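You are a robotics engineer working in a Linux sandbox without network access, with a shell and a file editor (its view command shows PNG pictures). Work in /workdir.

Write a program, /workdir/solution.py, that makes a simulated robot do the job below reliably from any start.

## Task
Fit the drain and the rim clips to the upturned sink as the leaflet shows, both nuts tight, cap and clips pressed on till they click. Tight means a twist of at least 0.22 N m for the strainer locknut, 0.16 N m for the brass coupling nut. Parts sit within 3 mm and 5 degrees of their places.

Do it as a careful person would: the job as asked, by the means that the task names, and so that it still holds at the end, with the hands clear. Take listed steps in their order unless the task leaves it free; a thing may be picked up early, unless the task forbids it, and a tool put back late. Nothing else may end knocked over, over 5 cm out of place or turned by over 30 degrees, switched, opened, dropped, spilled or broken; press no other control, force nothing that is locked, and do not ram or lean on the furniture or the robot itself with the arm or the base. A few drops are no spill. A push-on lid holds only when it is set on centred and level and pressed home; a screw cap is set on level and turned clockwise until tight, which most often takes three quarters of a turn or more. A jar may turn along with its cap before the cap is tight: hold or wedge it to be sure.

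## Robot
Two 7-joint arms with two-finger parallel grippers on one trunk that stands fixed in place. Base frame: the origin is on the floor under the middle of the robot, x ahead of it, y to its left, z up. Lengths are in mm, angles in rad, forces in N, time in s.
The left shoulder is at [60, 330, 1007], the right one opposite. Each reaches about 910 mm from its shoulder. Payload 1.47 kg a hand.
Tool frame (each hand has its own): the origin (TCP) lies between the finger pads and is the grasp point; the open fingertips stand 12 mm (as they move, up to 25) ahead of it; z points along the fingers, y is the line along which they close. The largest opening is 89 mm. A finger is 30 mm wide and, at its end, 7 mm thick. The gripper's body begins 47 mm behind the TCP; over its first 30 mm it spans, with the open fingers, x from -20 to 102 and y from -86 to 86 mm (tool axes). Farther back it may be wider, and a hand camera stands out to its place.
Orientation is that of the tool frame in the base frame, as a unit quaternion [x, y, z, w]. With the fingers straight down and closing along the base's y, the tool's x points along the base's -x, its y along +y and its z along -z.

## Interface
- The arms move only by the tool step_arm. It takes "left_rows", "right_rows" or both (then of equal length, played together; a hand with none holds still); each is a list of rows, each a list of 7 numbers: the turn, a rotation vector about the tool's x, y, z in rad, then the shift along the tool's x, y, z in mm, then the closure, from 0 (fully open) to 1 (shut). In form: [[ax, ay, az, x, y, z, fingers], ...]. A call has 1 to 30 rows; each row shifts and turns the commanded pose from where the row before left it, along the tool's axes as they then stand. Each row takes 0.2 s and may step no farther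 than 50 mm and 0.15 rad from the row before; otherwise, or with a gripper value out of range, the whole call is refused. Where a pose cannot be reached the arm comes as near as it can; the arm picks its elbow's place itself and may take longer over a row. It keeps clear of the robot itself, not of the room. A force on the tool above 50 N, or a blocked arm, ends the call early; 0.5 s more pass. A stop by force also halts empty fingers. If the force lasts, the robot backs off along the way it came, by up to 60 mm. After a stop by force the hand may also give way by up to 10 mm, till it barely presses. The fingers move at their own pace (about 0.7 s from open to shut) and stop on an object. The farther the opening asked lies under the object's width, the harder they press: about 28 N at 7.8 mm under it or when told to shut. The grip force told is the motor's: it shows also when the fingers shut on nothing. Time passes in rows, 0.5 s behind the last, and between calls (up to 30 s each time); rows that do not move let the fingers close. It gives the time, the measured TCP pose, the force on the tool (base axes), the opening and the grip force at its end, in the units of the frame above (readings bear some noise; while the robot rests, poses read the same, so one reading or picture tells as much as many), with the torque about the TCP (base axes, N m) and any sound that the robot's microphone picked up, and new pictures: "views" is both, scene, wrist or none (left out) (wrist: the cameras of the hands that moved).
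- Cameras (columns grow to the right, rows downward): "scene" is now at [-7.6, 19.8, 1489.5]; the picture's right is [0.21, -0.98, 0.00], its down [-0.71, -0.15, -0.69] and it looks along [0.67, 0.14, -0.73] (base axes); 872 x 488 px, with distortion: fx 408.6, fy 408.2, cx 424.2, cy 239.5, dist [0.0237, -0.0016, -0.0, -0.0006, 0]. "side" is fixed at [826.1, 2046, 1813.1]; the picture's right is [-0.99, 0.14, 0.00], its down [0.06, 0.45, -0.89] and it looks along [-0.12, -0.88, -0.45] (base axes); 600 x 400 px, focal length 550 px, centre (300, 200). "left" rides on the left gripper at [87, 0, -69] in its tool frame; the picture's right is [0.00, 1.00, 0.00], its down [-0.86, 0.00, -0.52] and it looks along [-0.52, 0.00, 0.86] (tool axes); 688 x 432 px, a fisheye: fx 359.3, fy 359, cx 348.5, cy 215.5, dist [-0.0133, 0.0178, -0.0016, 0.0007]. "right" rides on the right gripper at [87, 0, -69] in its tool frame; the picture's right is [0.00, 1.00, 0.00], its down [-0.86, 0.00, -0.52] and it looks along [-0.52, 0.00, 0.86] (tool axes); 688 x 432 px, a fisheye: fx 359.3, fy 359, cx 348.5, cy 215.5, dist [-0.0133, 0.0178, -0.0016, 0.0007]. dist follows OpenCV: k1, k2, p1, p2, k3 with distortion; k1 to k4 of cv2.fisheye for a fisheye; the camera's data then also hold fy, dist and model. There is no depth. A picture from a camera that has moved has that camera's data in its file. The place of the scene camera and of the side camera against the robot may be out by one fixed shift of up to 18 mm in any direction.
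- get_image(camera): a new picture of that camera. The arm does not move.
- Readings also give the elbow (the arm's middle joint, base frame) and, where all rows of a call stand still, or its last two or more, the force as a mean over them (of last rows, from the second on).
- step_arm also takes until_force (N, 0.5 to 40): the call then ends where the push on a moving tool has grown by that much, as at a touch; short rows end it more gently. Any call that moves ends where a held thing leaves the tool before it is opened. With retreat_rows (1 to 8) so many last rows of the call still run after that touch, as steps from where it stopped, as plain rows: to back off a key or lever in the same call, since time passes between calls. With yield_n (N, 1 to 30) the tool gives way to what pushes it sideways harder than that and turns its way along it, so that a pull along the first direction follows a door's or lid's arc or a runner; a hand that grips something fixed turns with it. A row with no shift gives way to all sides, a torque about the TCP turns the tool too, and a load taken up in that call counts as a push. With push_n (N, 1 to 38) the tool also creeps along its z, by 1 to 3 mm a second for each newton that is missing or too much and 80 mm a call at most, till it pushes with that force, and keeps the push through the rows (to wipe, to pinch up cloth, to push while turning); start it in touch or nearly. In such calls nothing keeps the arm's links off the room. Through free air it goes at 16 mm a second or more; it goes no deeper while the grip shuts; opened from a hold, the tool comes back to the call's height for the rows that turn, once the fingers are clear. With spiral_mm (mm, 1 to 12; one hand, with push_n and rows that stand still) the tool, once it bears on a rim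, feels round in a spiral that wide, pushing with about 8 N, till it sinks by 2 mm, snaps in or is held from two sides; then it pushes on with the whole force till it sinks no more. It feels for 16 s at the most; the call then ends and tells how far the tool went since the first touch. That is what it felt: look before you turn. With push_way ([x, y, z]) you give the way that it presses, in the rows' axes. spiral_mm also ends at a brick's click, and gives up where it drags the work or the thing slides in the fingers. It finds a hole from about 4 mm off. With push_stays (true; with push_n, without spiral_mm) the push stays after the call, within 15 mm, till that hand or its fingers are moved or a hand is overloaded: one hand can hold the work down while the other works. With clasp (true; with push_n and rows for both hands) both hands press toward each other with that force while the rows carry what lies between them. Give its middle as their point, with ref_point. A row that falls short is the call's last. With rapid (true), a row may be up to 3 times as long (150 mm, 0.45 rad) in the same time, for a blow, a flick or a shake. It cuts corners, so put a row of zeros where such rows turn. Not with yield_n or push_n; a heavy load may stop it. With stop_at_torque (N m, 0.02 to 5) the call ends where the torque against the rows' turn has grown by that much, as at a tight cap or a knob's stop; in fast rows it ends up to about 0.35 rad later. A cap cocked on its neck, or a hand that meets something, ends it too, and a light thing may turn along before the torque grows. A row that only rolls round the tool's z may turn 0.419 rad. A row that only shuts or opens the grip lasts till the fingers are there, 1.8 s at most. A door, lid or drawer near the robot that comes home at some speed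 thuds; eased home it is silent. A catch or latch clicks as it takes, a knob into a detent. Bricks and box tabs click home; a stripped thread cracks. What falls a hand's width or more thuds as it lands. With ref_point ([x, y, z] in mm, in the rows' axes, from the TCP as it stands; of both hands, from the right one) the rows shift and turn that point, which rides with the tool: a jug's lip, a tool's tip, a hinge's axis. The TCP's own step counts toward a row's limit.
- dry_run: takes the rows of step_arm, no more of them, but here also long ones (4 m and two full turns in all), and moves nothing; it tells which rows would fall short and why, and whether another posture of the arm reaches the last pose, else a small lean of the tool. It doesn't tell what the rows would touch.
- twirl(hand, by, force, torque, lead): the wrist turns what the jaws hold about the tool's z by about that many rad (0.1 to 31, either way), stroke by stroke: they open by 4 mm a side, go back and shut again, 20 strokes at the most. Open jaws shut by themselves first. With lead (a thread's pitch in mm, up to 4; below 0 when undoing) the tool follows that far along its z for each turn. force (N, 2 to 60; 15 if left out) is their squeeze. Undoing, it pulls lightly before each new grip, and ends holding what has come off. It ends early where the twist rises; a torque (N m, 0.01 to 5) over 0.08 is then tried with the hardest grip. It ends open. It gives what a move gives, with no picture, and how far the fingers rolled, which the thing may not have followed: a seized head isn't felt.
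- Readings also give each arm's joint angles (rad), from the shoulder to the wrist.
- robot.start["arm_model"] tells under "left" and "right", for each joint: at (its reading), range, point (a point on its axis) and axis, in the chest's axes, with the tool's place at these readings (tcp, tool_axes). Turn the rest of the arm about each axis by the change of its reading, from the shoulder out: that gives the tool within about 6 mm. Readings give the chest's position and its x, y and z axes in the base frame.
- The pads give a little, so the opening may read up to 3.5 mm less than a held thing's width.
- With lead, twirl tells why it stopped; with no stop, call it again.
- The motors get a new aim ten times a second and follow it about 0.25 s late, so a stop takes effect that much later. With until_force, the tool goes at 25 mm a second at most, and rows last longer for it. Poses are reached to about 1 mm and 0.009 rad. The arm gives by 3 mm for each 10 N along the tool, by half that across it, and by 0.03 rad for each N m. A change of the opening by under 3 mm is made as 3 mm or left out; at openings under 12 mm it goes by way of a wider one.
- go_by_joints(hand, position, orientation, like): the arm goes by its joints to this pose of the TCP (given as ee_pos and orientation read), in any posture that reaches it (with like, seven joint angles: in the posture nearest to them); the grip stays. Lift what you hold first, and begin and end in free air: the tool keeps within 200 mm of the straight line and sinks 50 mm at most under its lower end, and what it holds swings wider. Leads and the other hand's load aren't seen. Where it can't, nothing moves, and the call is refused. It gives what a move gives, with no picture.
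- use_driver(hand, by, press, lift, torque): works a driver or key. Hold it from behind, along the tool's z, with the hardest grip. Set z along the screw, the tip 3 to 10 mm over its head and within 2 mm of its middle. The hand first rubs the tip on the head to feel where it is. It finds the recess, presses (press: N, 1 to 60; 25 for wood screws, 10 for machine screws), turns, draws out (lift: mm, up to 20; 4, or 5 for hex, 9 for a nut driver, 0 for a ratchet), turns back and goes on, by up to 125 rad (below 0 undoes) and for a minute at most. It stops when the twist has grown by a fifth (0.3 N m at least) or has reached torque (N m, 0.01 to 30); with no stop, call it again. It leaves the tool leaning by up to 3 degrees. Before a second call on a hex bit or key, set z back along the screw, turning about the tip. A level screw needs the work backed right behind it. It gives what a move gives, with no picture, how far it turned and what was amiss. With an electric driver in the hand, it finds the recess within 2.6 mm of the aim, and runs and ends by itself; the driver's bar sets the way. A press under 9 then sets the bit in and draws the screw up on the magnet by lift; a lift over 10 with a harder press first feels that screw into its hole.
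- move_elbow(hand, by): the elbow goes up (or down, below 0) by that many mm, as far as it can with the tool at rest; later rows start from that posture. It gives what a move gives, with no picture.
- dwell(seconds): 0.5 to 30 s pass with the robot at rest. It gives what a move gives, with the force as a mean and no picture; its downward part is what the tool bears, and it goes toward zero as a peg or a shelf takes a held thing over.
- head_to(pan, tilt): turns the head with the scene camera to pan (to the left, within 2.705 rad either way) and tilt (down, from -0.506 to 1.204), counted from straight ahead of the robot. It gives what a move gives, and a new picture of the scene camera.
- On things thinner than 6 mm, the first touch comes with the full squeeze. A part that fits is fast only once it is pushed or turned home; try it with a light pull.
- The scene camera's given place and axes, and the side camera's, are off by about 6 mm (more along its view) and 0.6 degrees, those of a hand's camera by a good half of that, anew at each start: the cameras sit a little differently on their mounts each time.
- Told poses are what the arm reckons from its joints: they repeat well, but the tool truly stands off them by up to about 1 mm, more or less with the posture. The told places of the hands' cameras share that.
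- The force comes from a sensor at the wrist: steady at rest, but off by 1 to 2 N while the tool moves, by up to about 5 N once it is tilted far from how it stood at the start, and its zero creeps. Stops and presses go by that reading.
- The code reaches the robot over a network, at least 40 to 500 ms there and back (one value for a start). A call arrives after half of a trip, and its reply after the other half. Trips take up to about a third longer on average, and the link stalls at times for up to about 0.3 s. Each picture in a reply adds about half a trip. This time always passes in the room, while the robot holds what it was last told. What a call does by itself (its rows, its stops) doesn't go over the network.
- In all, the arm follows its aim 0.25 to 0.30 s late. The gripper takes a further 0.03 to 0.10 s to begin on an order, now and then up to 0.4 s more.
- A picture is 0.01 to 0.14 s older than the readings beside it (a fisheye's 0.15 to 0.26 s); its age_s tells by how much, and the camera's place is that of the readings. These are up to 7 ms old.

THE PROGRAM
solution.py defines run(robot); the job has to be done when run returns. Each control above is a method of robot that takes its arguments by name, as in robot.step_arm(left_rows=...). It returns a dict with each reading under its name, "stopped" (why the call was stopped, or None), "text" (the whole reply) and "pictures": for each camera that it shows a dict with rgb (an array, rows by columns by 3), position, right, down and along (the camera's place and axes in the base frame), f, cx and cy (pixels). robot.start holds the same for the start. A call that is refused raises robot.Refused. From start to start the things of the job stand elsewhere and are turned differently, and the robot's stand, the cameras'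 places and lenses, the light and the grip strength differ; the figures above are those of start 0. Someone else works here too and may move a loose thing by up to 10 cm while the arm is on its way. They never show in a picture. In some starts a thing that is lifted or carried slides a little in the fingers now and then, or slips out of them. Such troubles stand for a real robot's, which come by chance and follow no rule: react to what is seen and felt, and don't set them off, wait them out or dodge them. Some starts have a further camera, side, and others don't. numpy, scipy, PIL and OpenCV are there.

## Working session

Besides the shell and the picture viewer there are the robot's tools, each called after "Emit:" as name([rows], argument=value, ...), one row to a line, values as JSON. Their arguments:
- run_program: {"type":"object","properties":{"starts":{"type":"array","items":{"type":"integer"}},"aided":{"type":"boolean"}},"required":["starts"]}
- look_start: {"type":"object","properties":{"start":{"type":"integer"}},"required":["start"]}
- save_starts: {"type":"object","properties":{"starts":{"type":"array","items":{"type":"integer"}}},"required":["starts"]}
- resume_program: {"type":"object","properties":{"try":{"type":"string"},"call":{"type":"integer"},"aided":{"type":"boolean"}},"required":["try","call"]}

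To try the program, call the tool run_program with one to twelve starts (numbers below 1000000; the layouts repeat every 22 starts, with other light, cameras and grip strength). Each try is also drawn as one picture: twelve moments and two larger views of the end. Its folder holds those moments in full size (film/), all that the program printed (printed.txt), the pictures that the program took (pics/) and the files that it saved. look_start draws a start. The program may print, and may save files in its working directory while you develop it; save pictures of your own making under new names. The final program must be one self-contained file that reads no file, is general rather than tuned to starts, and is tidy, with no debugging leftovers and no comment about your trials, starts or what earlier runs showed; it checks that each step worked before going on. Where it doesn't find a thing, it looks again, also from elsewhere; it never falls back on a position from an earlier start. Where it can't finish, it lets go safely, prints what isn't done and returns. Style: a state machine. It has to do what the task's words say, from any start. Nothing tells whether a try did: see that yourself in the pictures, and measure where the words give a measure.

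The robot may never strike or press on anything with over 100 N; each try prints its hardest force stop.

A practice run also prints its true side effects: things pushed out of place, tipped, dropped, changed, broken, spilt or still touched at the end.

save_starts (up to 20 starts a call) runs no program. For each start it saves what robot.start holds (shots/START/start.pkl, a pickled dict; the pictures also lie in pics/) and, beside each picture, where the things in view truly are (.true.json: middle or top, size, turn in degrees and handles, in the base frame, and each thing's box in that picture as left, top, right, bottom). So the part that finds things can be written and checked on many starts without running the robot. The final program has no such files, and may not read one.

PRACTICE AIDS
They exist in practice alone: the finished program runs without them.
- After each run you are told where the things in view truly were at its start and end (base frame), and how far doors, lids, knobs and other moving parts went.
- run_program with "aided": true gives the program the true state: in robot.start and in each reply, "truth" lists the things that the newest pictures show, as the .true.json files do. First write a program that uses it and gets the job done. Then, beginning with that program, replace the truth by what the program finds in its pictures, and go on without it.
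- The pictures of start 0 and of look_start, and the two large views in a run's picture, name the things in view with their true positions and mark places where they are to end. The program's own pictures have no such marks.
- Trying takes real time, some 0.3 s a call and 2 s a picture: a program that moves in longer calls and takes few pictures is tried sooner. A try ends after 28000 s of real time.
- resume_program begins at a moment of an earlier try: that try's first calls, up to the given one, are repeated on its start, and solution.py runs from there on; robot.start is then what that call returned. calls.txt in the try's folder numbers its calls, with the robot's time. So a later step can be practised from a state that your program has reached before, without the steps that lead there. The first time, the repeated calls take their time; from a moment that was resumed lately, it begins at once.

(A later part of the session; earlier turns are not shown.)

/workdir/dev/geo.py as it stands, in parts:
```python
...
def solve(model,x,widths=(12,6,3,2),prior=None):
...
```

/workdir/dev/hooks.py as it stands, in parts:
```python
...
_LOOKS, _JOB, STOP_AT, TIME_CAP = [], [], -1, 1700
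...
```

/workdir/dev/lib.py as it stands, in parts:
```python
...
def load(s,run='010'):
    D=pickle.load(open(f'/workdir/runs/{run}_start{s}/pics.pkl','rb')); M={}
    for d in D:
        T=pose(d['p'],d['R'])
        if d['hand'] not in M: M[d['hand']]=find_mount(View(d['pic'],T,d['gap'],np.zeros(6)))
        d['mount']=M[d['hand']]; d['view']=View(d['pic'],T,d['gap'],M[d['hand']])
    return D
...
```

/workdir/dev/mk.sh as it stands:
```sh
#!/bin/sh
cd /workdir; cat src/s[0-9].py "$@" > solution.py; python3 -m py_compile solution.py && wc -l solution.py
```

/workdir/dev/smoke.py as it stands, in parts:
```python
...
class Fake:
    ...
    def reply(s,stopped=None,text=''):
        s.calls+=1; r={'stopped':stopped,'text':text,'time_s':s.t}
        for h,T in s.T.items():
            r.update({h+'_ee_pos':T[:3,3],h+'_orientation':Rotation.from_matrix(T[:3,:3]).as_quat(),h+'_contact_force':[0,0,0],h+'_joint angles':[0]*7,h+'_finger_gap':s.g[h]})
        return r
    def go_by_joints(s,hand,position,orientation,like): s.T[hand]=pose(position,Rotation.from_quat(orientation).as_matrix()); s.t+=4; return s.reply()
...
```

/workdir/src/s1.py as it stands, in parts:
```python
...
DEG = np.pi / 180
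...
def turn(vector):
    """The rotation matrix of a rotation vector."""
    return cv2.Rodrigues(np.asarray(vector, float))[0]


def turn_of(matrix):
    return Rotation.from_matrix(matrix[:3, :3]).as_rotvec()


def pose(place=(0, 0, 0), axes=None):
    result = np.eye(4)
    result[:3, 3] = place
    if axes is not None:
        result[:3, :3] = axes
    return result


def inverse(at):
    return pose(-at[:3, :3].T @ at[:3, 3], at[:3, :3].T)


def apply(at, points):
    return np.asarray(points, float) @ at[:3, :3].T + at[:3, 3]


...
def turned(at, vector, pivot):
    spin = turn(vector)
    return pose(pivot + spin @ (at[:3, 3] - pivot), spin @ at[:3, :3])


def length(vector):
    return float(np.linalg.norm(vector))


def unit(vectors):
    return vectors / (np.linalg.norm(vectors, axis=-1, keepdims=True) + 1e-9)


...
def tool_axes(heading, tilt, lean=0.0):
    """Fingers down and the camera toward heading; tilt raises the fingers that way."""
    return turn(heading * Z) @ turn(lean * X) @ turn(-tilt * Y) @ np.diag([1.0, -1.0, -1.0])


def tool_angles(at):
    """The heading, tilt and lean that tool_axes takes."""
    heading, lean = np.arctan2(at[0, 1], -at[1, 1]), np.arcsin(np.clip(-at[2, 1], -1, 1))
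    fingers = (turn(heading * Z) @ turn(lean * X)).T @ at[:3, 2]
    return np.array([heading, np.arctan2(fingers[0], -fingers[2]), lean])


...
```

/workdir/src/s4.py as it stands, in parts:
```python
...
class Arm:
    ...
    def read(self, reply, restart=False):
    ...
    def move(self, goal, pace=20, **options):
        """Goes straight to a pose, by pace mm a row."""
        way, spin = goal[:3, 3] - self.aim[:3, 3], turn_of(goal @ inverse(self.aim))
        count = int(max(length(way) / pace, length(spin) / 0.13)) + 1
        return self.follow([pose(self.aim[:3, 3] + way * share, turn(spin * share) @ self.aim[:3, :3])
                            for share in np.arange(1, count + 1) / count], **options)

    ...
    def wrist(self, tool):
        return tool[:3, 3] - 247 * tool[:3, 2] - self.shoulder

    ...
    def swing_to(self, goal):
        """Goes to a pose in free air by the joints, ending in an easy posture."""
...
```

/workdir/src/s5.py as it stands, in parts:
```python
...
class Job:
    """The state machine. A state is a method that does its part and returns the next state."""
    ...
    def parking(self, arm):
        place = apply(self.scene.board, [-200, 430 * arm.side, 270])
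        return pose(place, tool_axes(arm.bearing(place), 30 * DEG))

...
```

```bash
cd /workdir && for s in 54 52 44; do echo "== $s"; grep -a -E "^   look [0-9]+ r|unwind right|^[0-9]+ (wind_nut)|fitted" runs/020_start$s/printed.txt | sed -n '/ r \[/,$p' | sed -E 's/ +/ /g; s/\.[0-9] /. /; s/look //' | cut -c1-78 | head -27; done; python3 - <<'E'
import pickle
s=pickle.load(open('/workdir/shots/0/start.pkl','rb'))
print(s['arm_model']['right'])
E
```

```text
== 54
 20 r [ 615. -189.9 1025.7] 0/31/0 q [1.5 0.2 0.6 0.1]
 unwind right [ 648. -142.9 1020.9] [ 0.9 0.1 -0.6 2.3 0.1 -0.3 0. ]
 21 r [ 647. -143.6 856.7] 14/60/0 q [-0.4 -0. -0.8 0.3]
 22 r [618. 27.3 980.5] 30/60/0 q [-0.3 -0.1 -0.4 0.2]
 23 r [699. 74.2 968.6] 30/59/0 q [-0.2 -0.1 -0.3 0.2]
 24 r [ 677. 62. 1003. ] 30/60/0 q [-0.2 -0.1 -0.3 0.2]
tailpiece fitted
 25 r [ 737. -167.7 823.2] 13/60/0 q [-0.3 -0.1 -0.7 0.3]
 26 r [ 643. 42.2 1013.5] 30/60/0 q [-0.3 -0.1 -0.3 0.2]
 27 r [ 701. 73. 1003.5] 30/57/-1 q [-0.1 -0.1 -0.1 0.2]
 unwind right [ 510. -349.1 1087.6] [-0. -0.5 0. 2.3 0. 0.7 -0. ]
463 wind_nut
504 wind_nut
570 wind_nut
624 wind_nut
664 wind_nut
coupling nut fitted
 34 r [ 614. -188.4 1025.1] 0/31/0 q [ 0.3 -0.3 0.6 0.5]
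 unwind right [ 556. -147. 1088.1] [ 0.6 -0.3 -0.1 2.5 0.7 -0.2 -0.7]
 35 r [ 556. -147. 823. ] 23/60/0 q [-2.3 0.2 -1.1 -0.6]
 36 r [ 644. 42.2 1014.8] 30/60/0 q [-2. 1.2 -0.6 -1.5]
 unwind right [ 668. 57. 1087.6] [ 3.1 -1. -1.5 1.3 1.4 -0.9 -2.3]
 37 r [ 648. 40.8 1015. ] 35/60/0 q [-1.6 1.1 -0.9 -2. ]
 unwind right [ 665. 56.5 1087.6] [ 3.1 -1. -1.6 1.3 1.4 -0.9 -2.3]
 38 r [ 649. 41. 1015.8] 35/59/0 q [-1. 1.2 -0.9 -2. ]
 unwind right [ 665. 56. 1088.3] [ 3.1 -1. -1.6 1.3 1.4 -0.9 -2.3]
 39 r [ 556. -148.2 822.5] 23/60/0 q [-1.8 0.3 -1.2 -1.5]
== 52
 20 r [ 615. -189.3 1025.3] 0/31/0 q [1.5 0.2 0.5 0.1]
 unwind right [ 702. -184. 1020.8] [ 0.1 0.2 0.1 2.2 -0. -0.3 0. ]
 21 r [ 703. -184. 856.4] 14/60/0 q [ 0.1 -0. -0.7 -0. ]
 22 r [616. 27.5 980.2] 30/60/0 q [ 0. 0.2 -0.4 -0.2]
 23 r [700. 73.2 968.4] 30/60/0 q [-0. 0.2 -0.3 -0.2]
 24 r [ 679. 60.5 1002.3] 30/60/0 q [-0. 0.2 -0.2 -0.2]
tailpiece fitted
 25 r [ 554. -232.5 823.8] 8/60/0 q [-0.1 0.1 -1.1 0. ]
 26 r [ 644. 41. 1014. ] 30/60/0 q [-0. 0.3 -0.3 -0.2]
 27 r [ 700. 75. 1003. ] 30/56/-1 q [-0.1 0.3 -0.1 -0.2]
 unwind right [ 512. -350. 1091. ] [ 2.5 0.6 -2.6 2.3 0.4 0.8 -0.3]
449 wind_nut
501 wind_nut
558 wind_nut
623 wind_nut
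coupling nut fitted
 33 r [ 615. -189.1 1025. ] 0/31/0 q [-1.8 -0.1 0.5 0.3]
 34 r [ 556. -146.3 823. ] 21/60/0 q [-0.7 -0.2 -1.1 0.5]
 35 r [ 644. 43. 1014.8] 30/60/0 q [-0.5 -0.5 -0.3 0.6]
 36 r [ 698. 75.2 1002.9] 30/64/1 q [-0.4 -0.5 -0.3 0.6]
 37 r [ 679. 63.7 1030.9] 30/60/0 q [-0.2 -0.5 -0.2 0.6]
 38 r [ 678. 63.1 1029.8] 30/60/0 q [-0.2 -0.7 -0.2 0.8]
cap fitted
 39 r [ 710. -125.2 821.4] 47/60/0 q [-0.2 -1.2 -0.8 0.7]
 unwind right [ 532. -306.4 918.6] [-0.4 1. 1.1 1.1 2.3 -1.7 -3.1]
 unwind right [ 525. -307.2 923. ] [-0.4 1. 1.1 1.2 2.3 -1.7 -3.1]
 unwind right [ 518. -308. 926.5] [-0.4 1. 1.1 1.2 2.3 -1.7 -3.1]
== 44
 21 r [ 615. -140.3 1025.4] 0/31/0 q [1.6 0.3 0.6 0.2]
 unwind right [ 731. -94.5 1020.7] [-0.1 0.4 0.5 1.9 0.1 -0.2 -0.3]
 22 r [731. -95.3 856.6] 26/60/0 q [ 0.4 -0. -0.6 -0.3]
 23 r [622. 68.3 980.1] 35/60/0 q [ 0.3 0.4 -0.4 -0.4]
 24 r [701. 124. 968.3] 35/60/0 q [ 0.1 0.4 -0.2 -0.4]
 25 r [ 679. 108.2 1001.8] 35/60/0 q [ 0.1 0.4 -0.2 -0.4]
tailpiece fitted
 26 r [ 553. -186.7 823.4] 14/60/0 q [ 0.2 0.1 -1.1 -0.1]
 27 r [ 647. 85.6 1013. ] 35/60/0 q [ 0.1 0.4 -0.2 -0.4]
 28 r [ 703. 122.8 1001.8] 35/56/0 q [-0.1 0.4 -0. -0.3]
 unwind right [ 510. -300.2 1087.6] [ 0.1 -0.5 0. 2.3 -0. 0.7 0. ]
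491 wind_nut
560 wind_nut
622 wind_nut
coupling nut fitted
 33 r [ 615. -140.4 1024.6] 0/31/0 q [ 0.3 -0.4 0.6 0.6]
 unwind right [ 554. -88.7 1087.6] [-0.5 -0.4 0.9 2.4 -0.6 -0. 1. ]
 34 r [554. -89.6 821.7] 7/60/0 q [ 1.9 -0.2 -0.7 1.3]
 35 r [ 649. 86.8 1013.5] 35/60/0 q [ 2.4 -1.4 -0.4 1.6]
 36 r [ 700. 123.7 1003.4] 35/60/0 q [ 2.2 -1.8 -0.6 2.3]
 unwind right [ 680. 109.8 1087.9] [ 0.4 0.5 0.2 1.6 -0.6 0. 0.5]
 37 r [ 680. 110. 1031.4] 35/60/0 q [-0. -0.7 -0.1 0.7]
 38 r [ 680. 110.8 1031.1] 35/60/0 q [ 0. -0.8 -0.1 0.7]
cap fitted
 39 r [ 700. -269.3 838.6] 108/-30/0 q [ 0.7 -1.1 1.3 -1.1]
 40 r [768. -68. 814.1] 90/60/-6 q [ 1.3 -0.3 0.9 -1.6]
 41 r [767. -26.1 801.2] 90/60/-6 q [ 1.3 -0.3 0.9 -1.6]
{'at': [0.50248, 0.15778, 0.20874, 1.52402, -0.03299, 1.46328, -2.42863], 'range': [[-3.05433, 3.05433], [-2.02458, 2.05949], [-3.05433, 3.05433], [-0.05236, 3.15905], [-3.05433, 3.05433], [-1.65806, 3.10669], [-3.05433, 3.05433]], 'point': [[60.0, -330.0, 0.0], [60.0, -330.0, 0.0], [100.4, -307.8, 289.4], [139.6, -273.9, 281.3], [405.3, -47.8, 321.5], [405.3, -47.8, 321.5], [462.8, 1.9, 224.5]], 'axis': [[0.0, 0.0, 1.0], [-0.4817, 0.8764, 0.0], [0.1377, 0.0757, 0.9876], [-0.6505, 0.7588, 0.0326], [0.7525, 0.6497, -0.1075], [-0.6535, 0.7569, -0.0002], [0.0, -0.0002, -1.0]], 'slides': [False, False, False, False, False, False, False], 'tcp': [462.8, 1.8, 74.7], 'tool_axes': [[-1.0, 0.0008, 0.0], [0.0008, 1.0, -0.0002], [0.0, -0.0002, -1.0]]}
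```

```bash
cd /workdir && grep -a -A42 -m1 " wind_nut$" runs/020_start54/printed.txt | sed -E 's/ +/ /g' | cut -c1-200
```

```text
463 wind_nut
 feel left 0.0 [700. 82.9 914.1] f [ 0.3 -0.8 -0.1] 
 shut 54.60000000000001 54.4 [-0.1 -0.2 -0.3] [-1.5 0.4 1. 1.3]
 shut 54.60000000000001 54.8 [-0.1 0.5 0.1] [-1.6 0.6 1.1 1.2]
 not there [-0.3 -1. 3.1] [ 1.4 1.6 -1.6 1.3 0.6 1.1 1.2]
!! coupling nut, wind_nut: it is not tight yet
499 recover
502 inspect
 look 29 l [674.5 92.2 956.5] -20/60/0 q [-0.1 0. -0.5 0. ]
 on_place coupling nut [711.4 81.7 902.6] sl 2 sc 0.70 err [-0.6 -0.3 0.6] tilt 0
504 wind_nut
 feel left 0.0 [700.5 85.6 911.9] f [ 0.6 -0.8 -0.3] 
 shut 54.60000000000001 54.8 [ 0. -0.4 -0.2] [-1.6 0.6 1.1 1.2]
 shut 54.60000000000001 54.8 [-0.5 -0.5 -0.1] [-1.6 0.6 1.1 1.2]
 shut 54.60000000000001 54.8 [-1.2 0.7 -0.2] [-1.6 0.6 1.1 1.3]
 shut 54.60000000000001 54.8 [-1. 1.6 0.2] [-1.6 0.6 1.1 1.3]
 not there [-1. -1.5 3.6] [ 1.4 1.6 -1.6 1.3 0.6 1.1 1.3]
!! coupling nut, wind_nut: it is not tight yet
564 recover
567 inspect
 look 30 l [674.5 92.8 956.7] -20/60/0 q [-0.2 -0.1 -0.5 0.1]
 on_place coupling nut [708.2 82.2 899.7] sl 1 sc 0.67 err [-0.8 0.2 0.7] tilt 0
570 wind_nut
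 feel left 0.0 [697.7 86.8 909.7] f [ 0.3 -0.9 -0.1] 
 shut 54.60000000000001 54.4 [ 0. -2.2 0.1] [-1.5 0.6 1.1 1.3]
 shut 54.60000000000001 54.4 [ 0.1 -0.4 0.7] [-1.6 0.6 1.1 1.2]
 shut 54.60000000000001 54.8 [-0.7 -0.8 0.8] [-1.6 0.6 1.1 1.2]
 not there [-0.4 0.2 3.7] [ 1.4 1.6 -1.6 1.3 0.6 1.1 1.2]
!! coupling nut, wind_nut: it is not tight yet
618 recover
621 inspect
 look 31 l [674.7 91.9 957. ] -20/60/0 q [-0.1 -0. -0.5 0.1]
 on_place coupling nut [709. 82.4 896.8] sl 2 sc 0.67 err [ 0. 0.4 -0.2] tilt 0
624 wind_nut
 feel left 0.0 [697.9 85.5 906.6] f [ 0.5 -0.7 -0.4] 
 shut 54.60000000000001 54.8 [-0.2 -3. 0.6] [-1.6 0.6 1.1 1.3]
 shut 54.60000000000001 54.8 [-0.1 -0.5 1. ] [-1.6 0.6 1.1 1.2]
 not there [-0.2 -1.5 2.8] [ 1.4 1.6 -1.6 1.3 0.6 1.1 1.2]
!! coupling nut, wind_nut: it is not tight yet
658 recover
661 inspect
 look 32 l [674.8 91.4 957. ] -19/60/0 q [-0.2 -0. -0.5 0.1]
 on_place coupling nut [709.2 82.9 895.9] sl 1 sc 0.70 err [-0.8 -0.1 -0.1] tilt 0
```

```bash
cd /workdir && cat > dev/kin.py <<'E'

def fk(m, q, chest=(0, 0, 1007)):
    T, J = pose(chest), []
    for qi, a, p, ax in zip(q, m['at'], m['point'], m['axis']):
        J.append((apply(T, p), T[:3, :3] @ unit(np.array(ax))))
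        T = T @ turned(np.eye(4), unit(np.array(ax)) * (qi - a), np.array(p))
    T = T @ pose(m['tcp'], np.array(m['tool_axes']).T)
    return T, np.array([np.append(np.cross(ax, T[:3, 3] - p) / 1000, ax) for p, ax in J]).T
def ik(m, goal, q, free=np.ones(7), n=60):
    q = np.array(q, float)
    for _ in range(n):
        T, J = fk(m, q); J = J * free
        e = np.append((goal - T)[:3, 3] / 1000, turn_of(goal @ inverse(T)))
        if length(e) < 1e-5: break
        d = J.T @ np.linalg.solve(J @ J.T + 1e-4 * np.eye(6), e); q += d * min(1, 0.3 / length(d))
    return q, length(e)
E
cat > dev/e15.py <<'E'

def run(robot):
    import pickle
    np.set_printoptions(precision=2)
    J = Job(robot); _JOB.append(J); J.state_name = 'x'; arm = J.arms['right']; m = robot.start['arm_model']['right']; log = []
    def P(p, h, t): return pose(p, tool_axes(h * DEG, t * DEG))
    def swing(goal, q3):
        b = np.arctan2(*arm.wrist(goal)[1::-1])
        like, e = ik(m, goal, [b - q3 * 0.8, 0.5, q3, 1.8, 0, 0.7 - tool_angles(goal)[1], 0], np.array([1, 1, 0, 1, 1, 1, 1]))
        t = arm.reply['time_s']
        try:
            arm.read(robot.go_by_joints(hand='right', position=goal[:3, 3].tolist(), like=like.tolist(), orientation=Rotation.from_matrix(goal[:3, :3]).as_quat().tolist()), True)
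        except robot.Refused as r: print('refused', str(r)[:200])
        print('S', like, '%.4f' % e, '->', arm.joints, 't %.1f' % (arm.reply['time_s'] - t), (arm.at - goal)[:3, 3])
        log.append(('swing', goal, arm.joints, arm.at))
    def rows(goal, n=4):
        a = arm.aim; way, spin = (goal - a)[:3, 3], turn_of(goal @ inverse(a))
        for k in range(1, n + 1):
            arm.move(pose(a[:3, 3] + way * k / n, turn(spin * k / n) @ a[:3, :3]), 30); log.append(('rows', arm.aim, arm.joints, arm.at))
        print('R', goal[:3, 3], arm.joints, (arm.at - goal)[:3, 3])
    J.arms['left'].swing_to(J.parking(J.arms['left']))
    for q3 in (0, 1.0, -1.0):
        swing(P([510, -300, 1022], 4, 30), q3)
        rows(P([615, -140, 1025], 0, 31)); rows(P([556, -147, 1025], 23, 60)); rows(P([556, -147, 900], 23, 60), 2); rows(P([556, -147, 1025], 23, 60), 2)
        rows(P([680, 110, 1040], 35, 60)); rows(P([510, -300, 1022], 4, 30))
    swing(P([556, -147, 1088], 23, 60), 0); swing(P([556, -147, 1088], 23, 60), 1.0); swing(P([556, -147, 1088], 23, 60), 1.0); swing(P([680, 110, 1088], 35, 60), 0.5)
    swing(P([650, -100, 1040], 90, 60), 0.5); swing(P([650, -250, 1040], -120, 0), 0.5)
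    pickle.dump((m, log), open('ik.pkl', 'wb'))
E
dev/mk.sh dev/hooks.py dev/kin.py dev/e15.py
```

```text
1971 solution.py
```

Emit:
run_program(starts=[0], aided=true)

```text
start 0: the program ran to its end; ended at 130 s after 70 calls; force stops 0; side effects: none; picture: runs/021_start0/film.png
truly, at the start (base frame, mm): rubber drain gasket middle [590.0, 345.0, 762.0], turned -90.0 degrees; fiber friction ring middle [590.0, 437.0, 761.0], turned -90.0 degrees; flanged tailpiece washer middle [685.0, 437.0, 766.0], turned -90.0 degrees; chrome tailpiece middle [764.0, -78.0, 789.0], turned -62.0 degrees; strainer locknut middle [685.0, 345.0, 766.0], turned -90.0 degrees; brass coupling nut middle [590.0, -177.0, 760.0], turned -90.0 degrees; pipe dust cap middle [590.0, -85.0, 760.0], turned -90.0 degrees; sink rim clip middle [779.0, 425.0, 759.0], turned -31.0 degrees; sink rim clip middle [570.0, 562.0, 759.0], turned 90.0 degrees; sink rim clip middle [705.0, -292.0, 759.0], turned -113.0 degrees; sink rim clip middle [765.0, -134.0, 759.0], turned 110.0 degrees; upturned bar sink middle [710.0, 130.0, 824.0], turned -90.0 degrees; sink kit board middle [710.0, 130.0, 750.0], turned -90.0 degrees
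truly, at the end (base frame, mm): rubber drain gasket middle [590.0, 345.0, 762.0], turned -90.0 degrees; fiber friction ring middle [590.0, 437.0, 761.0], turned -90.0 degrees; flanged tailpiece washer middle [685.0, 437.0, 766.0], turned -90.0 degrees; chrome tailpiece middle [764.0, -78.0, 789.0], turned -62.0 degrees; strainer locknut middle [685.0, 345.0, 766.0], turned -90.0 degrees; brass coupling nut middle [590.0, -177.0, 760.0], turned -90.0 degrees; pipe dust cap middle [590.0, -85.0, 760.0], turned -90.0 degrees; sink rim clip middle [779.0, 425.0, 759.0], turned -31.0 degrees; sink rim clip middle [570.0, 562.0, 759.0], turned 90.0 degrees; sink rim clip middle [705.0, -292.0, 759.0], turned -113.0 degrees; sink rim clip middle [765.0, -134.0, 759.0], turned 110.0 degrees; upturned bar sink middle [710.0, 130.0, 824.0], turned -90.0 degrees
  0.01  0.55 -0.02] t 7.7 [-0.2 -0.4 -0.1]
R [ 615. -140. 1025.] [ 0.05  0.04  0.33  2.02 -0.36  0.61  0.62] [0.8 0.2 0. ]
R [ 556. -147. 1025.] [ 0.04 -0.15  0.17  2.61 -0.45 -0.4   0.35] [0.1 0.3 0.5]
R [ 556. -147.  900.] [ 0.04  0.28  0.29  2.66 -0.03 -0.82 -0.08] [ 0.6 -0.2  0. ]
R [ 556. -147. 1025.] [ 0.02 -0.15  0.19  2.61 -0.45 -0.4   0.36] [ 0.7 -0.6  0.1]
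R [ 680.  110. 1040.] [ 0.72  0.51 -0.05  1.68  0.44 -0.1  -0.39] [ 1.2 -0.1  0.4]
R [ 510. -300. 1022.] [ 0.91 -0.6  -0.76  2.46 -0.71  0.7   0.52] [-0.3  0.8  0. ]
S [-1.22 -0.97  1.    2.41  1.15  1.06 -0.8 ] 0.0000 -> [-1.16 -0.92  0.98  2.42  1.1   1.   -0.78] t 4.2 [-0.5 -0.1 -0.1]
R [ 615. -140. 1025.] [-1.43 -0.97  1.4   1.95  1.11  0.98 -0.32] [-0.1  0.6 -0.5]
R [ 556. -147. 1025.] [-0.98 -0.85  1.24  2.44  2.02  0.63 -1.45] [0.5 0.  0.3]
R [ 556. -147.  900.] [-1.2  -0.96  1.6   2.5   2.5   0.74 -1.74] [ 0.7 -0.5  0.5]
R [ 556. -147. 1025.] [-0.97 -0.84  1.24  2.44  2.02  0.62 -1.46] [0.4 0.  0.7]
R [ 680.  110. 1040.] [-1.59 -1.04  1.78  1.54  1.87  0.59 -1.02] [1.  0.3 1.3]
R [ 510. -300. 1022.] [-1.16 -0.91  0.98  2.42  1.09  0.99 -0.77] [ 0.  -0.6  0.2]
S [ 1.34 -0.97 -1.    2.41 -1.14  1.05  0.79] 0.0000 -> [ 1.29 -0.91 -0.98  2.42 -1.09  0.99  0.76] t 3.8 [0.  0.5 0.3]
R [ 615. -140. 1025.] [ 2.14 -0.43 -1.59  1.97 -0.93  0.84  0.97] [-0.9 -0.4 -0.9]
R [ 556. -147. 1025.] [ 1.55 -0.57 -1.25  2.37 -2.08  0.25  1.59] [-0.3 -0.1 -0.3]
R [ 556. -147.  900.] [ 1.9  -0.84 -1.65  2.45 -2.6   0.54  1.84] [-0.7 -0.7 -0.6]
R [ 556. -147. 1025.] [ 1.54 -0.56 -1.25  2.37 -2.08  0.24  1.6 ] [-1.   0.2 -0.3]
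R [ 680.  110. 1040.] [ 2.88 -0.89 -1.96  1.54 -1.77  0.46  1.09] [-1.3 -0.1 -1.7]
R [ 510. -300. 1022.] [ 1.28 -0.9  -0.98  2.42 -1.07  0.98  0.75] [-1.  -0.8 -0.1]
S [ 0.1  -0.2   0.    2.23 -1.87 -0.27  1.72] 0.0000 -> [ 0.05 -0.2   0.04  2.25 -1.78 -0.29  1.64] t 2.5 [-0.2 -0.3  0.6]
S [-1.1  -0.44  1.    2.27 -1.49 -0.65  1.56] 0.0000 -> [-1.03 -0.4   0.95  2.28 -1.5  -0.6   1.54] t 2.3 [ 0.1  0.  -0.3]
S [-1.1  -0.44  1.    2.27 -1.49 -0.65  1.56] 0.0000 -> [-1.03 -0.4   0.95  2.28 -1.5  -0.6   1.54] t 1.1 [0.1 0.  0. ]
S [ 0.48  0.83  0.5   0.7   2.5  -0.64 -2.83] 0.0000 -> [ 0.42  0.84  0.68  0.74  2.29 -0.67 -2.72] t 6.6 [-0.3  0.2  0.2]
S [-0.08  1.14  0.5   0.47 -2.58 -1.44  1.67] 0.0541 -> [-0.86  1.06  1.46  1.61 -0.07  0.92 -1.29] t 4.0 [ 0.  -0.3 -0.2]
S [-0.22  0.47  0.5   1.26 -0.22  1.47  2.35] 0.0000 -> [-0.22  0.47  0.5   1.26 -0.22  1.46  2.36] t 5.2 [-0.4 -0.4 -0.3]
```

```bash
cd /workdir && cat > /tmp/fit.py <<'E'
exec(open('/workdir/dev/lib.py').read()); exec(open('/workdir/dev/kin.py').read())
m,log=pickle.load(open('/workdir/runs/021_start0/ik.pkl','rb'))
print('fk err',np.array([length((fk(m,q)[0]-at)[:3,3]) for _,g,q,at in log]).round(0)[::6])
def track(q,a,b,n=8):
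    way,spin=(b-a)[:3,3],turn_of(b@inverse(a))
    for k in range(1,n+1): q,e=ik(m,pose(a[:3,3]+way*k/n,turn(spin*k/n)@a[:3,:3]),q)
    return q
out=[]
for (k0,g0,q0,a0),(k1,g1,q1,a1) in zip(log,log[1:]):
    if k1!='rows': continue
    p=track(q0,fk(m,q0)[0],fk(m,q1)[0]); J=fk(m,q1)[1]; n=np.linalg.svd(J)[2][-1]; n*=np.sign(n[2])
    out.append(np.round(n@(q1-p),2))
    if abs(out[-1])>0.06: print(q0,q1,p,out[-1])
print(np.array(out))
E
python3 /tmp/fit.py
```

```text
fk err [0. 1. 1. 1. 0. 1. 1. 0. 1. 1. 0. 0.]
[ 0.    0.   -0.    0.   -0.    0.    0.02  0.01 -0.   -0.   -0.   -0.   -0.01 -0.02 -0.    0.01  0.02  0.01 -0.02  0.01  0.    0.02 -0.01 -0.01  0.01  0.01  0.01 -0.01  0.   -0.   -0.01 -0.    0.01
  0.   -0.   -0.    0.   -0.   -0.01  0.01  0.    0.01 -0.01 -0.03  0.01  0.01 -0.02  0.02 -0.02 -0.01  0.01  0.01  0.02 -0.01 -0.    0.02 -0.01 -0.01 -0.    0.02]
```

```bash
cd /workdir && for s in 47 49; do echo "== $s"; sed -n '/coupling nut fitted/,$p' runs/020_start$s/printed.txt | grep -a -A24 -m1 " align" | grep -a -v "look\|^   sight" | sed -E 's/ +/ /g' | cut -c1-130; done; for s in 44 48 50 52 53 55 59; do echo "-- $s"; sed -n '/coupling nut fitted/,/^cap fitted/p' runs/020_start$s/printed.txt | sed -n '/ insert/,$p' | grep -a -E "feel|on_place|press " | sed -E 's/ +/ /g; s/f \[[^]]*\]//' | cut -c1-100 | head -5; done
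```

```text
== 47
718 align
 feel left 0.0 [ 700.8 75.1 1002.5] f [-0.2 -0.3 -0.2] part [710.1 80.3 224.6]
 in hand cap [713.2 82.4 979.8] sl 23 sc 0.82 err [ 3.2 2.4 -6.2] tilt 0 slid [-2.6 -0.1 6. ] [-0. 23.1 -0. ]
 feel left 0.0 [ 705.5 80.2 1011.8] f [-0.3 0.3 -0.1] part [709.3 82.5 224.7]
 in hand cap [709.9 81.3 985.1] sl 0 sc 0.68 err [ 0.9 1.3 -6.9] tilt 23 slid [0.1 0. 0.1] [-0. 0. -0.]
729 insert
 feel left 13.9 [ 704.8 79.6 1007.8] f [-0.3 -0.4 0.9] part [708.9 81.9 220.6]
 feel left 14.0 [ 703.2 79. 1007.3] f [-0.1 -0.3 1.1] part [707.4 81.3 220.1]
 feel left 15.8 [ 705.8 79.7 1009. ] f [-0.3 -0.4 0.5] part [709.9 82.1 221.8]
 feel left 15.3 [ 705.3 77.4 1008.1] f [ 0. -0.2 1.1] part [709.3 79.6 220.9]
 feel left 15.1 [ 704.4 80.6 1008.2] f [-0.4 -0.7 1.3] part [708.4 82.7 221. ]
 feel left 15.6 [ 706.2 78.5 1008.9] f [ 0. -0.3 0.8] part [710.3 80.9 221.7]
 feel left 15.2 [ 704.8 80.8 1008.6] f [-0.4 -0.1 0.9] part [709. 83.1 221.4]
 feel left 13.3 [ 703.4 76.8 1006.6] f [-0.5 -0.1 0.9] part [707.3 79.1 219.4]
 feel left 15.4 [ 708.4 81. 1008.8] f [-0.3 0. 0.7] part [712.3 83.3 221.6]
 feel left 14.0 [ 704.1 76.3 1008. ] f [-0.2 0.1 1.2] part [708.2 78.7 220.8]
 feel left 12.7 [ 702.6 78.2 1006.5] f [-0.5 -0.4 0.8] part [706.7 80.4 219.3]
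 feel left 15.1 [ 707. 79. 1008.7] f [-0.2 -0.3 0.9] part [711.2 81.5 221.5]
 feel left 14.0 [ 707.1 81.3 1008.4] f [-0.3 0. 0.4] part [711.2 83.6 221.2]
 feel left 13.5 [ 702.8 77.1 1006.3] f [-0.4 0.1 0.9] part [706.9 79.4 219.1]
 feel left 13.9 [ 701.7 79. 1007. ] f [-0.4 -0.1 0.5] part [706. 81.5 219.8]
== 49
681 align
 feel left 0.0 [ 700.5 173.5 1003.3] f [-0.1 0.6 -1.1] part [708.2 180.1 225.5]
 in hand cap [711.3 182.5 979.5] sl 21 sc 0.83 err [ 2.3 2.5 -6.5] tilt 0 slid [-3.2 -0. 6.5] [-0.1 20.8 -0.1]
 feel left 0.0 [ 704.5 177. 1012.8] f [ 0.5 0.1 -0.7] part [708.2 180.2 225.4]
 in hand cap [708.6 180.2 986.3] sl 0 sc 0.81 err [ 0.6 1.2 -6.7] tilt 21 slid [ 0.5 0. -0.3] [-0. -0. -0.]
691 insert
 feel left 15.9 [ 704.2 176.6 1007.8] f [-0.2 0.1 0.6] part [708.1 180.2 221. ]
 feel left 14.3 [ 703.5 176. 1007.6] f [-0.1 0. 0.6] part [707.5 179.6 220.8]
 feel left 15.4 [ 705.9 176.9 1008.5] f [ 0.1 -0.4 -0.1] part [709.9 180.7 221.8]
 feel left 14.2 [ 705. 174.4 1007.5] f [ 0.1 0.2 -0.2] part [709. 178. 220.7]
 feel left 14.7 [ 702.7 176.5 1007.8] f [ 0. -0.3 0.2] part [706.7 180.2 221.1]
 feel left 15.6 [ 705.4 176.4 1008.6] f [-0.1 0.9 0.2] part [709.5 180. 221.8]
 feel left 15.0 [ 703.7 177.6 1008.5] f [ 0.2 -0.3 1. ] part [707.6 181.1 221.7]
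 feel left 13.4 [ 702.3 174.2 1006.2] f [ 0.1 -0.2 0.5] part [706.2 177.7 219.4]
 feel left 14.8 [ 706.2 178.9 1008.1] f [-0.4 0.2 -0.3] part [710.3 182.5 221.4]
 feel left 14.1 [ 704. 173.8 1007.4] f [ 0.1 -0.2 0.4] part [707.9 177.2 220.6]
 feel left 13.7 [ 701.7 175.8 1007.6] f [ 0.1 -0.4 -0.1] part [705.5 179.2 220.8]
 feel left 14.8 [ 707.3 176.7 1008.4] f [-0.1 0. -0.2] part [711.2 180.2 221.6]
 feel left 14.9 [ 704.9 178.1 1008.3] f [-0.3 -0.2 0.8] part [708.9 181.7 221.5]
 feel left 13.7 [ 702.5 172.9 1006.1] f [0. 0.2 0. ] part [706.5 176.4 219.3]
 feel left 15.1 [ 701.1 175.1 1007.4] f [0.1 0.1 0.3] part [705.1 178.6 220.6]
-- 44
 feel left 10.3 [700.5 123.3 994.7]  part [709.9 129.8 216. ]
 feel left 0.0 [699.7 123.3 986.9]  part [709.2 130. 208.3]
 on_place cap [709.1 130.3 969.3] sl 1 sc 0.87 err [ 0.1 -0.7 -0.7] tilt 0
 feel left 9.2 [ 704.9 126.2 1007.4]  
 press 26 4.8 [ -1.1 -1.7 -28. ] [ 705.1 126.6 1006.2] clicks 1
-- 48
 feel left 0.0 [699.8 125.3 987.5]  part [708.1 131.1 207.7]
 on_place cap [708.7 131.2 967.8] sl 1 sc 0.88 err [-0.3 -0.8 -2.2] tilt 0
 feel left 9.5 [ 704.7 127.9 1006.3]  
 press 26 3.7 [ -2.3 -1.9 -32.5] [ 704.6 127.8 1005.2] clicks 1
 on_place cap [708.3 131.5 966.4] sl 1 sc 0.85 err [-0.7 -0.5 -2.6] tilt 0
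-- 50
 feel left 0.0 [701.7 126.8 990.2]  part [710.4 133. 206.3]
 on_place cap [708.9 132.3 969.3] sl 2 sc 0.85 err [-0.1 0.3 -0.7] tilt 0
 feel left 8.6 [ 705.2 129. 1007.6]  
 press 26 5.0 [ -0.1 -0.3 -19. ] [ 705.4 129.1 1006. ] clicks 1
 on_place cap [708.6 132.7 967.6] sl 2 sc 0.86 err [-0.4 -0.3 -1.4] tilt 0
-- 52
 feel left 0.0 [699.5 74.4 987.1]  part [710.3 81.7 208.2]
 on_place cap [709.9 81.5 968.7] sl 1 sc 0.90 err [-0.1 -0.5 -1.3] tilt 0
 feel left 8.6 [ 705.9 79.4 1006.9]  
 press 26 4.3 [ -0.6 -1.4 -28. ] [ 705.2 78.9 1005.5] clicks 1
 on_place cap [710.4 81. 967.3] sl 2 sc 0.90 err [ 0.4 -1. -1.7] tilt 0
-- 53
 feel left 12.8 [701. 77. 997.1]  part [710. 82. 218.6]
 feel left 0.0 [699.3 75.5 987. ]  part [708.4 80.6 208.5]
 on_place cap [708.1 80.9 968.8] sl 1 sc 0.91 err [ 0.1 -0.1 -1.2] tilt 0
 feel left 9.4 [ 704.7 78. 1006.8]  
 press 26 4.2 [ -1.4 -2.9 -32.5] [ 704.6 78. 1005.5] clicks 1
-- 55
 feel left 3.0 [700.3 77.6 987.1]  part [708.8 82.6 209.1]
 on_place cap [708.9 82.7 969. ] sl 1 sc 0.90 err [-1.1 -0.3 -1. ] tilt 0
 feel left 9.5 [ 705.8 81.4 1007.3]  
 press 26 4.6 [ -0.8 -1.3 -28. ] [ 704.3 81.5 1005.9] clicks 1
 on_place cap [708.2 82.8 968. ] sl 1 sc 0.90 err [-0.8 -0.2 -1. ] tilt 0
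-- 59
 feel left 0.0 [704.4 126.9 989.5]  part [707.7 129.5 208.7]
 on_place cap [707.4 129.1 969.1] sl 1 sc 0.85 err [-0.6 -0.9 -0.9] tilt 0
 feel left 9.9 [ 704.5 125.7 1007.3]  
 press 26 4.7 [ 0. -1.9 -23.5] [ 704.4 125.7 1005.8] clicks 1
 on_place cap [707.5 129.3 968.3] sl 1 sc 0.89 err [-0.5 -0.7 -0.7] tilt 0
```

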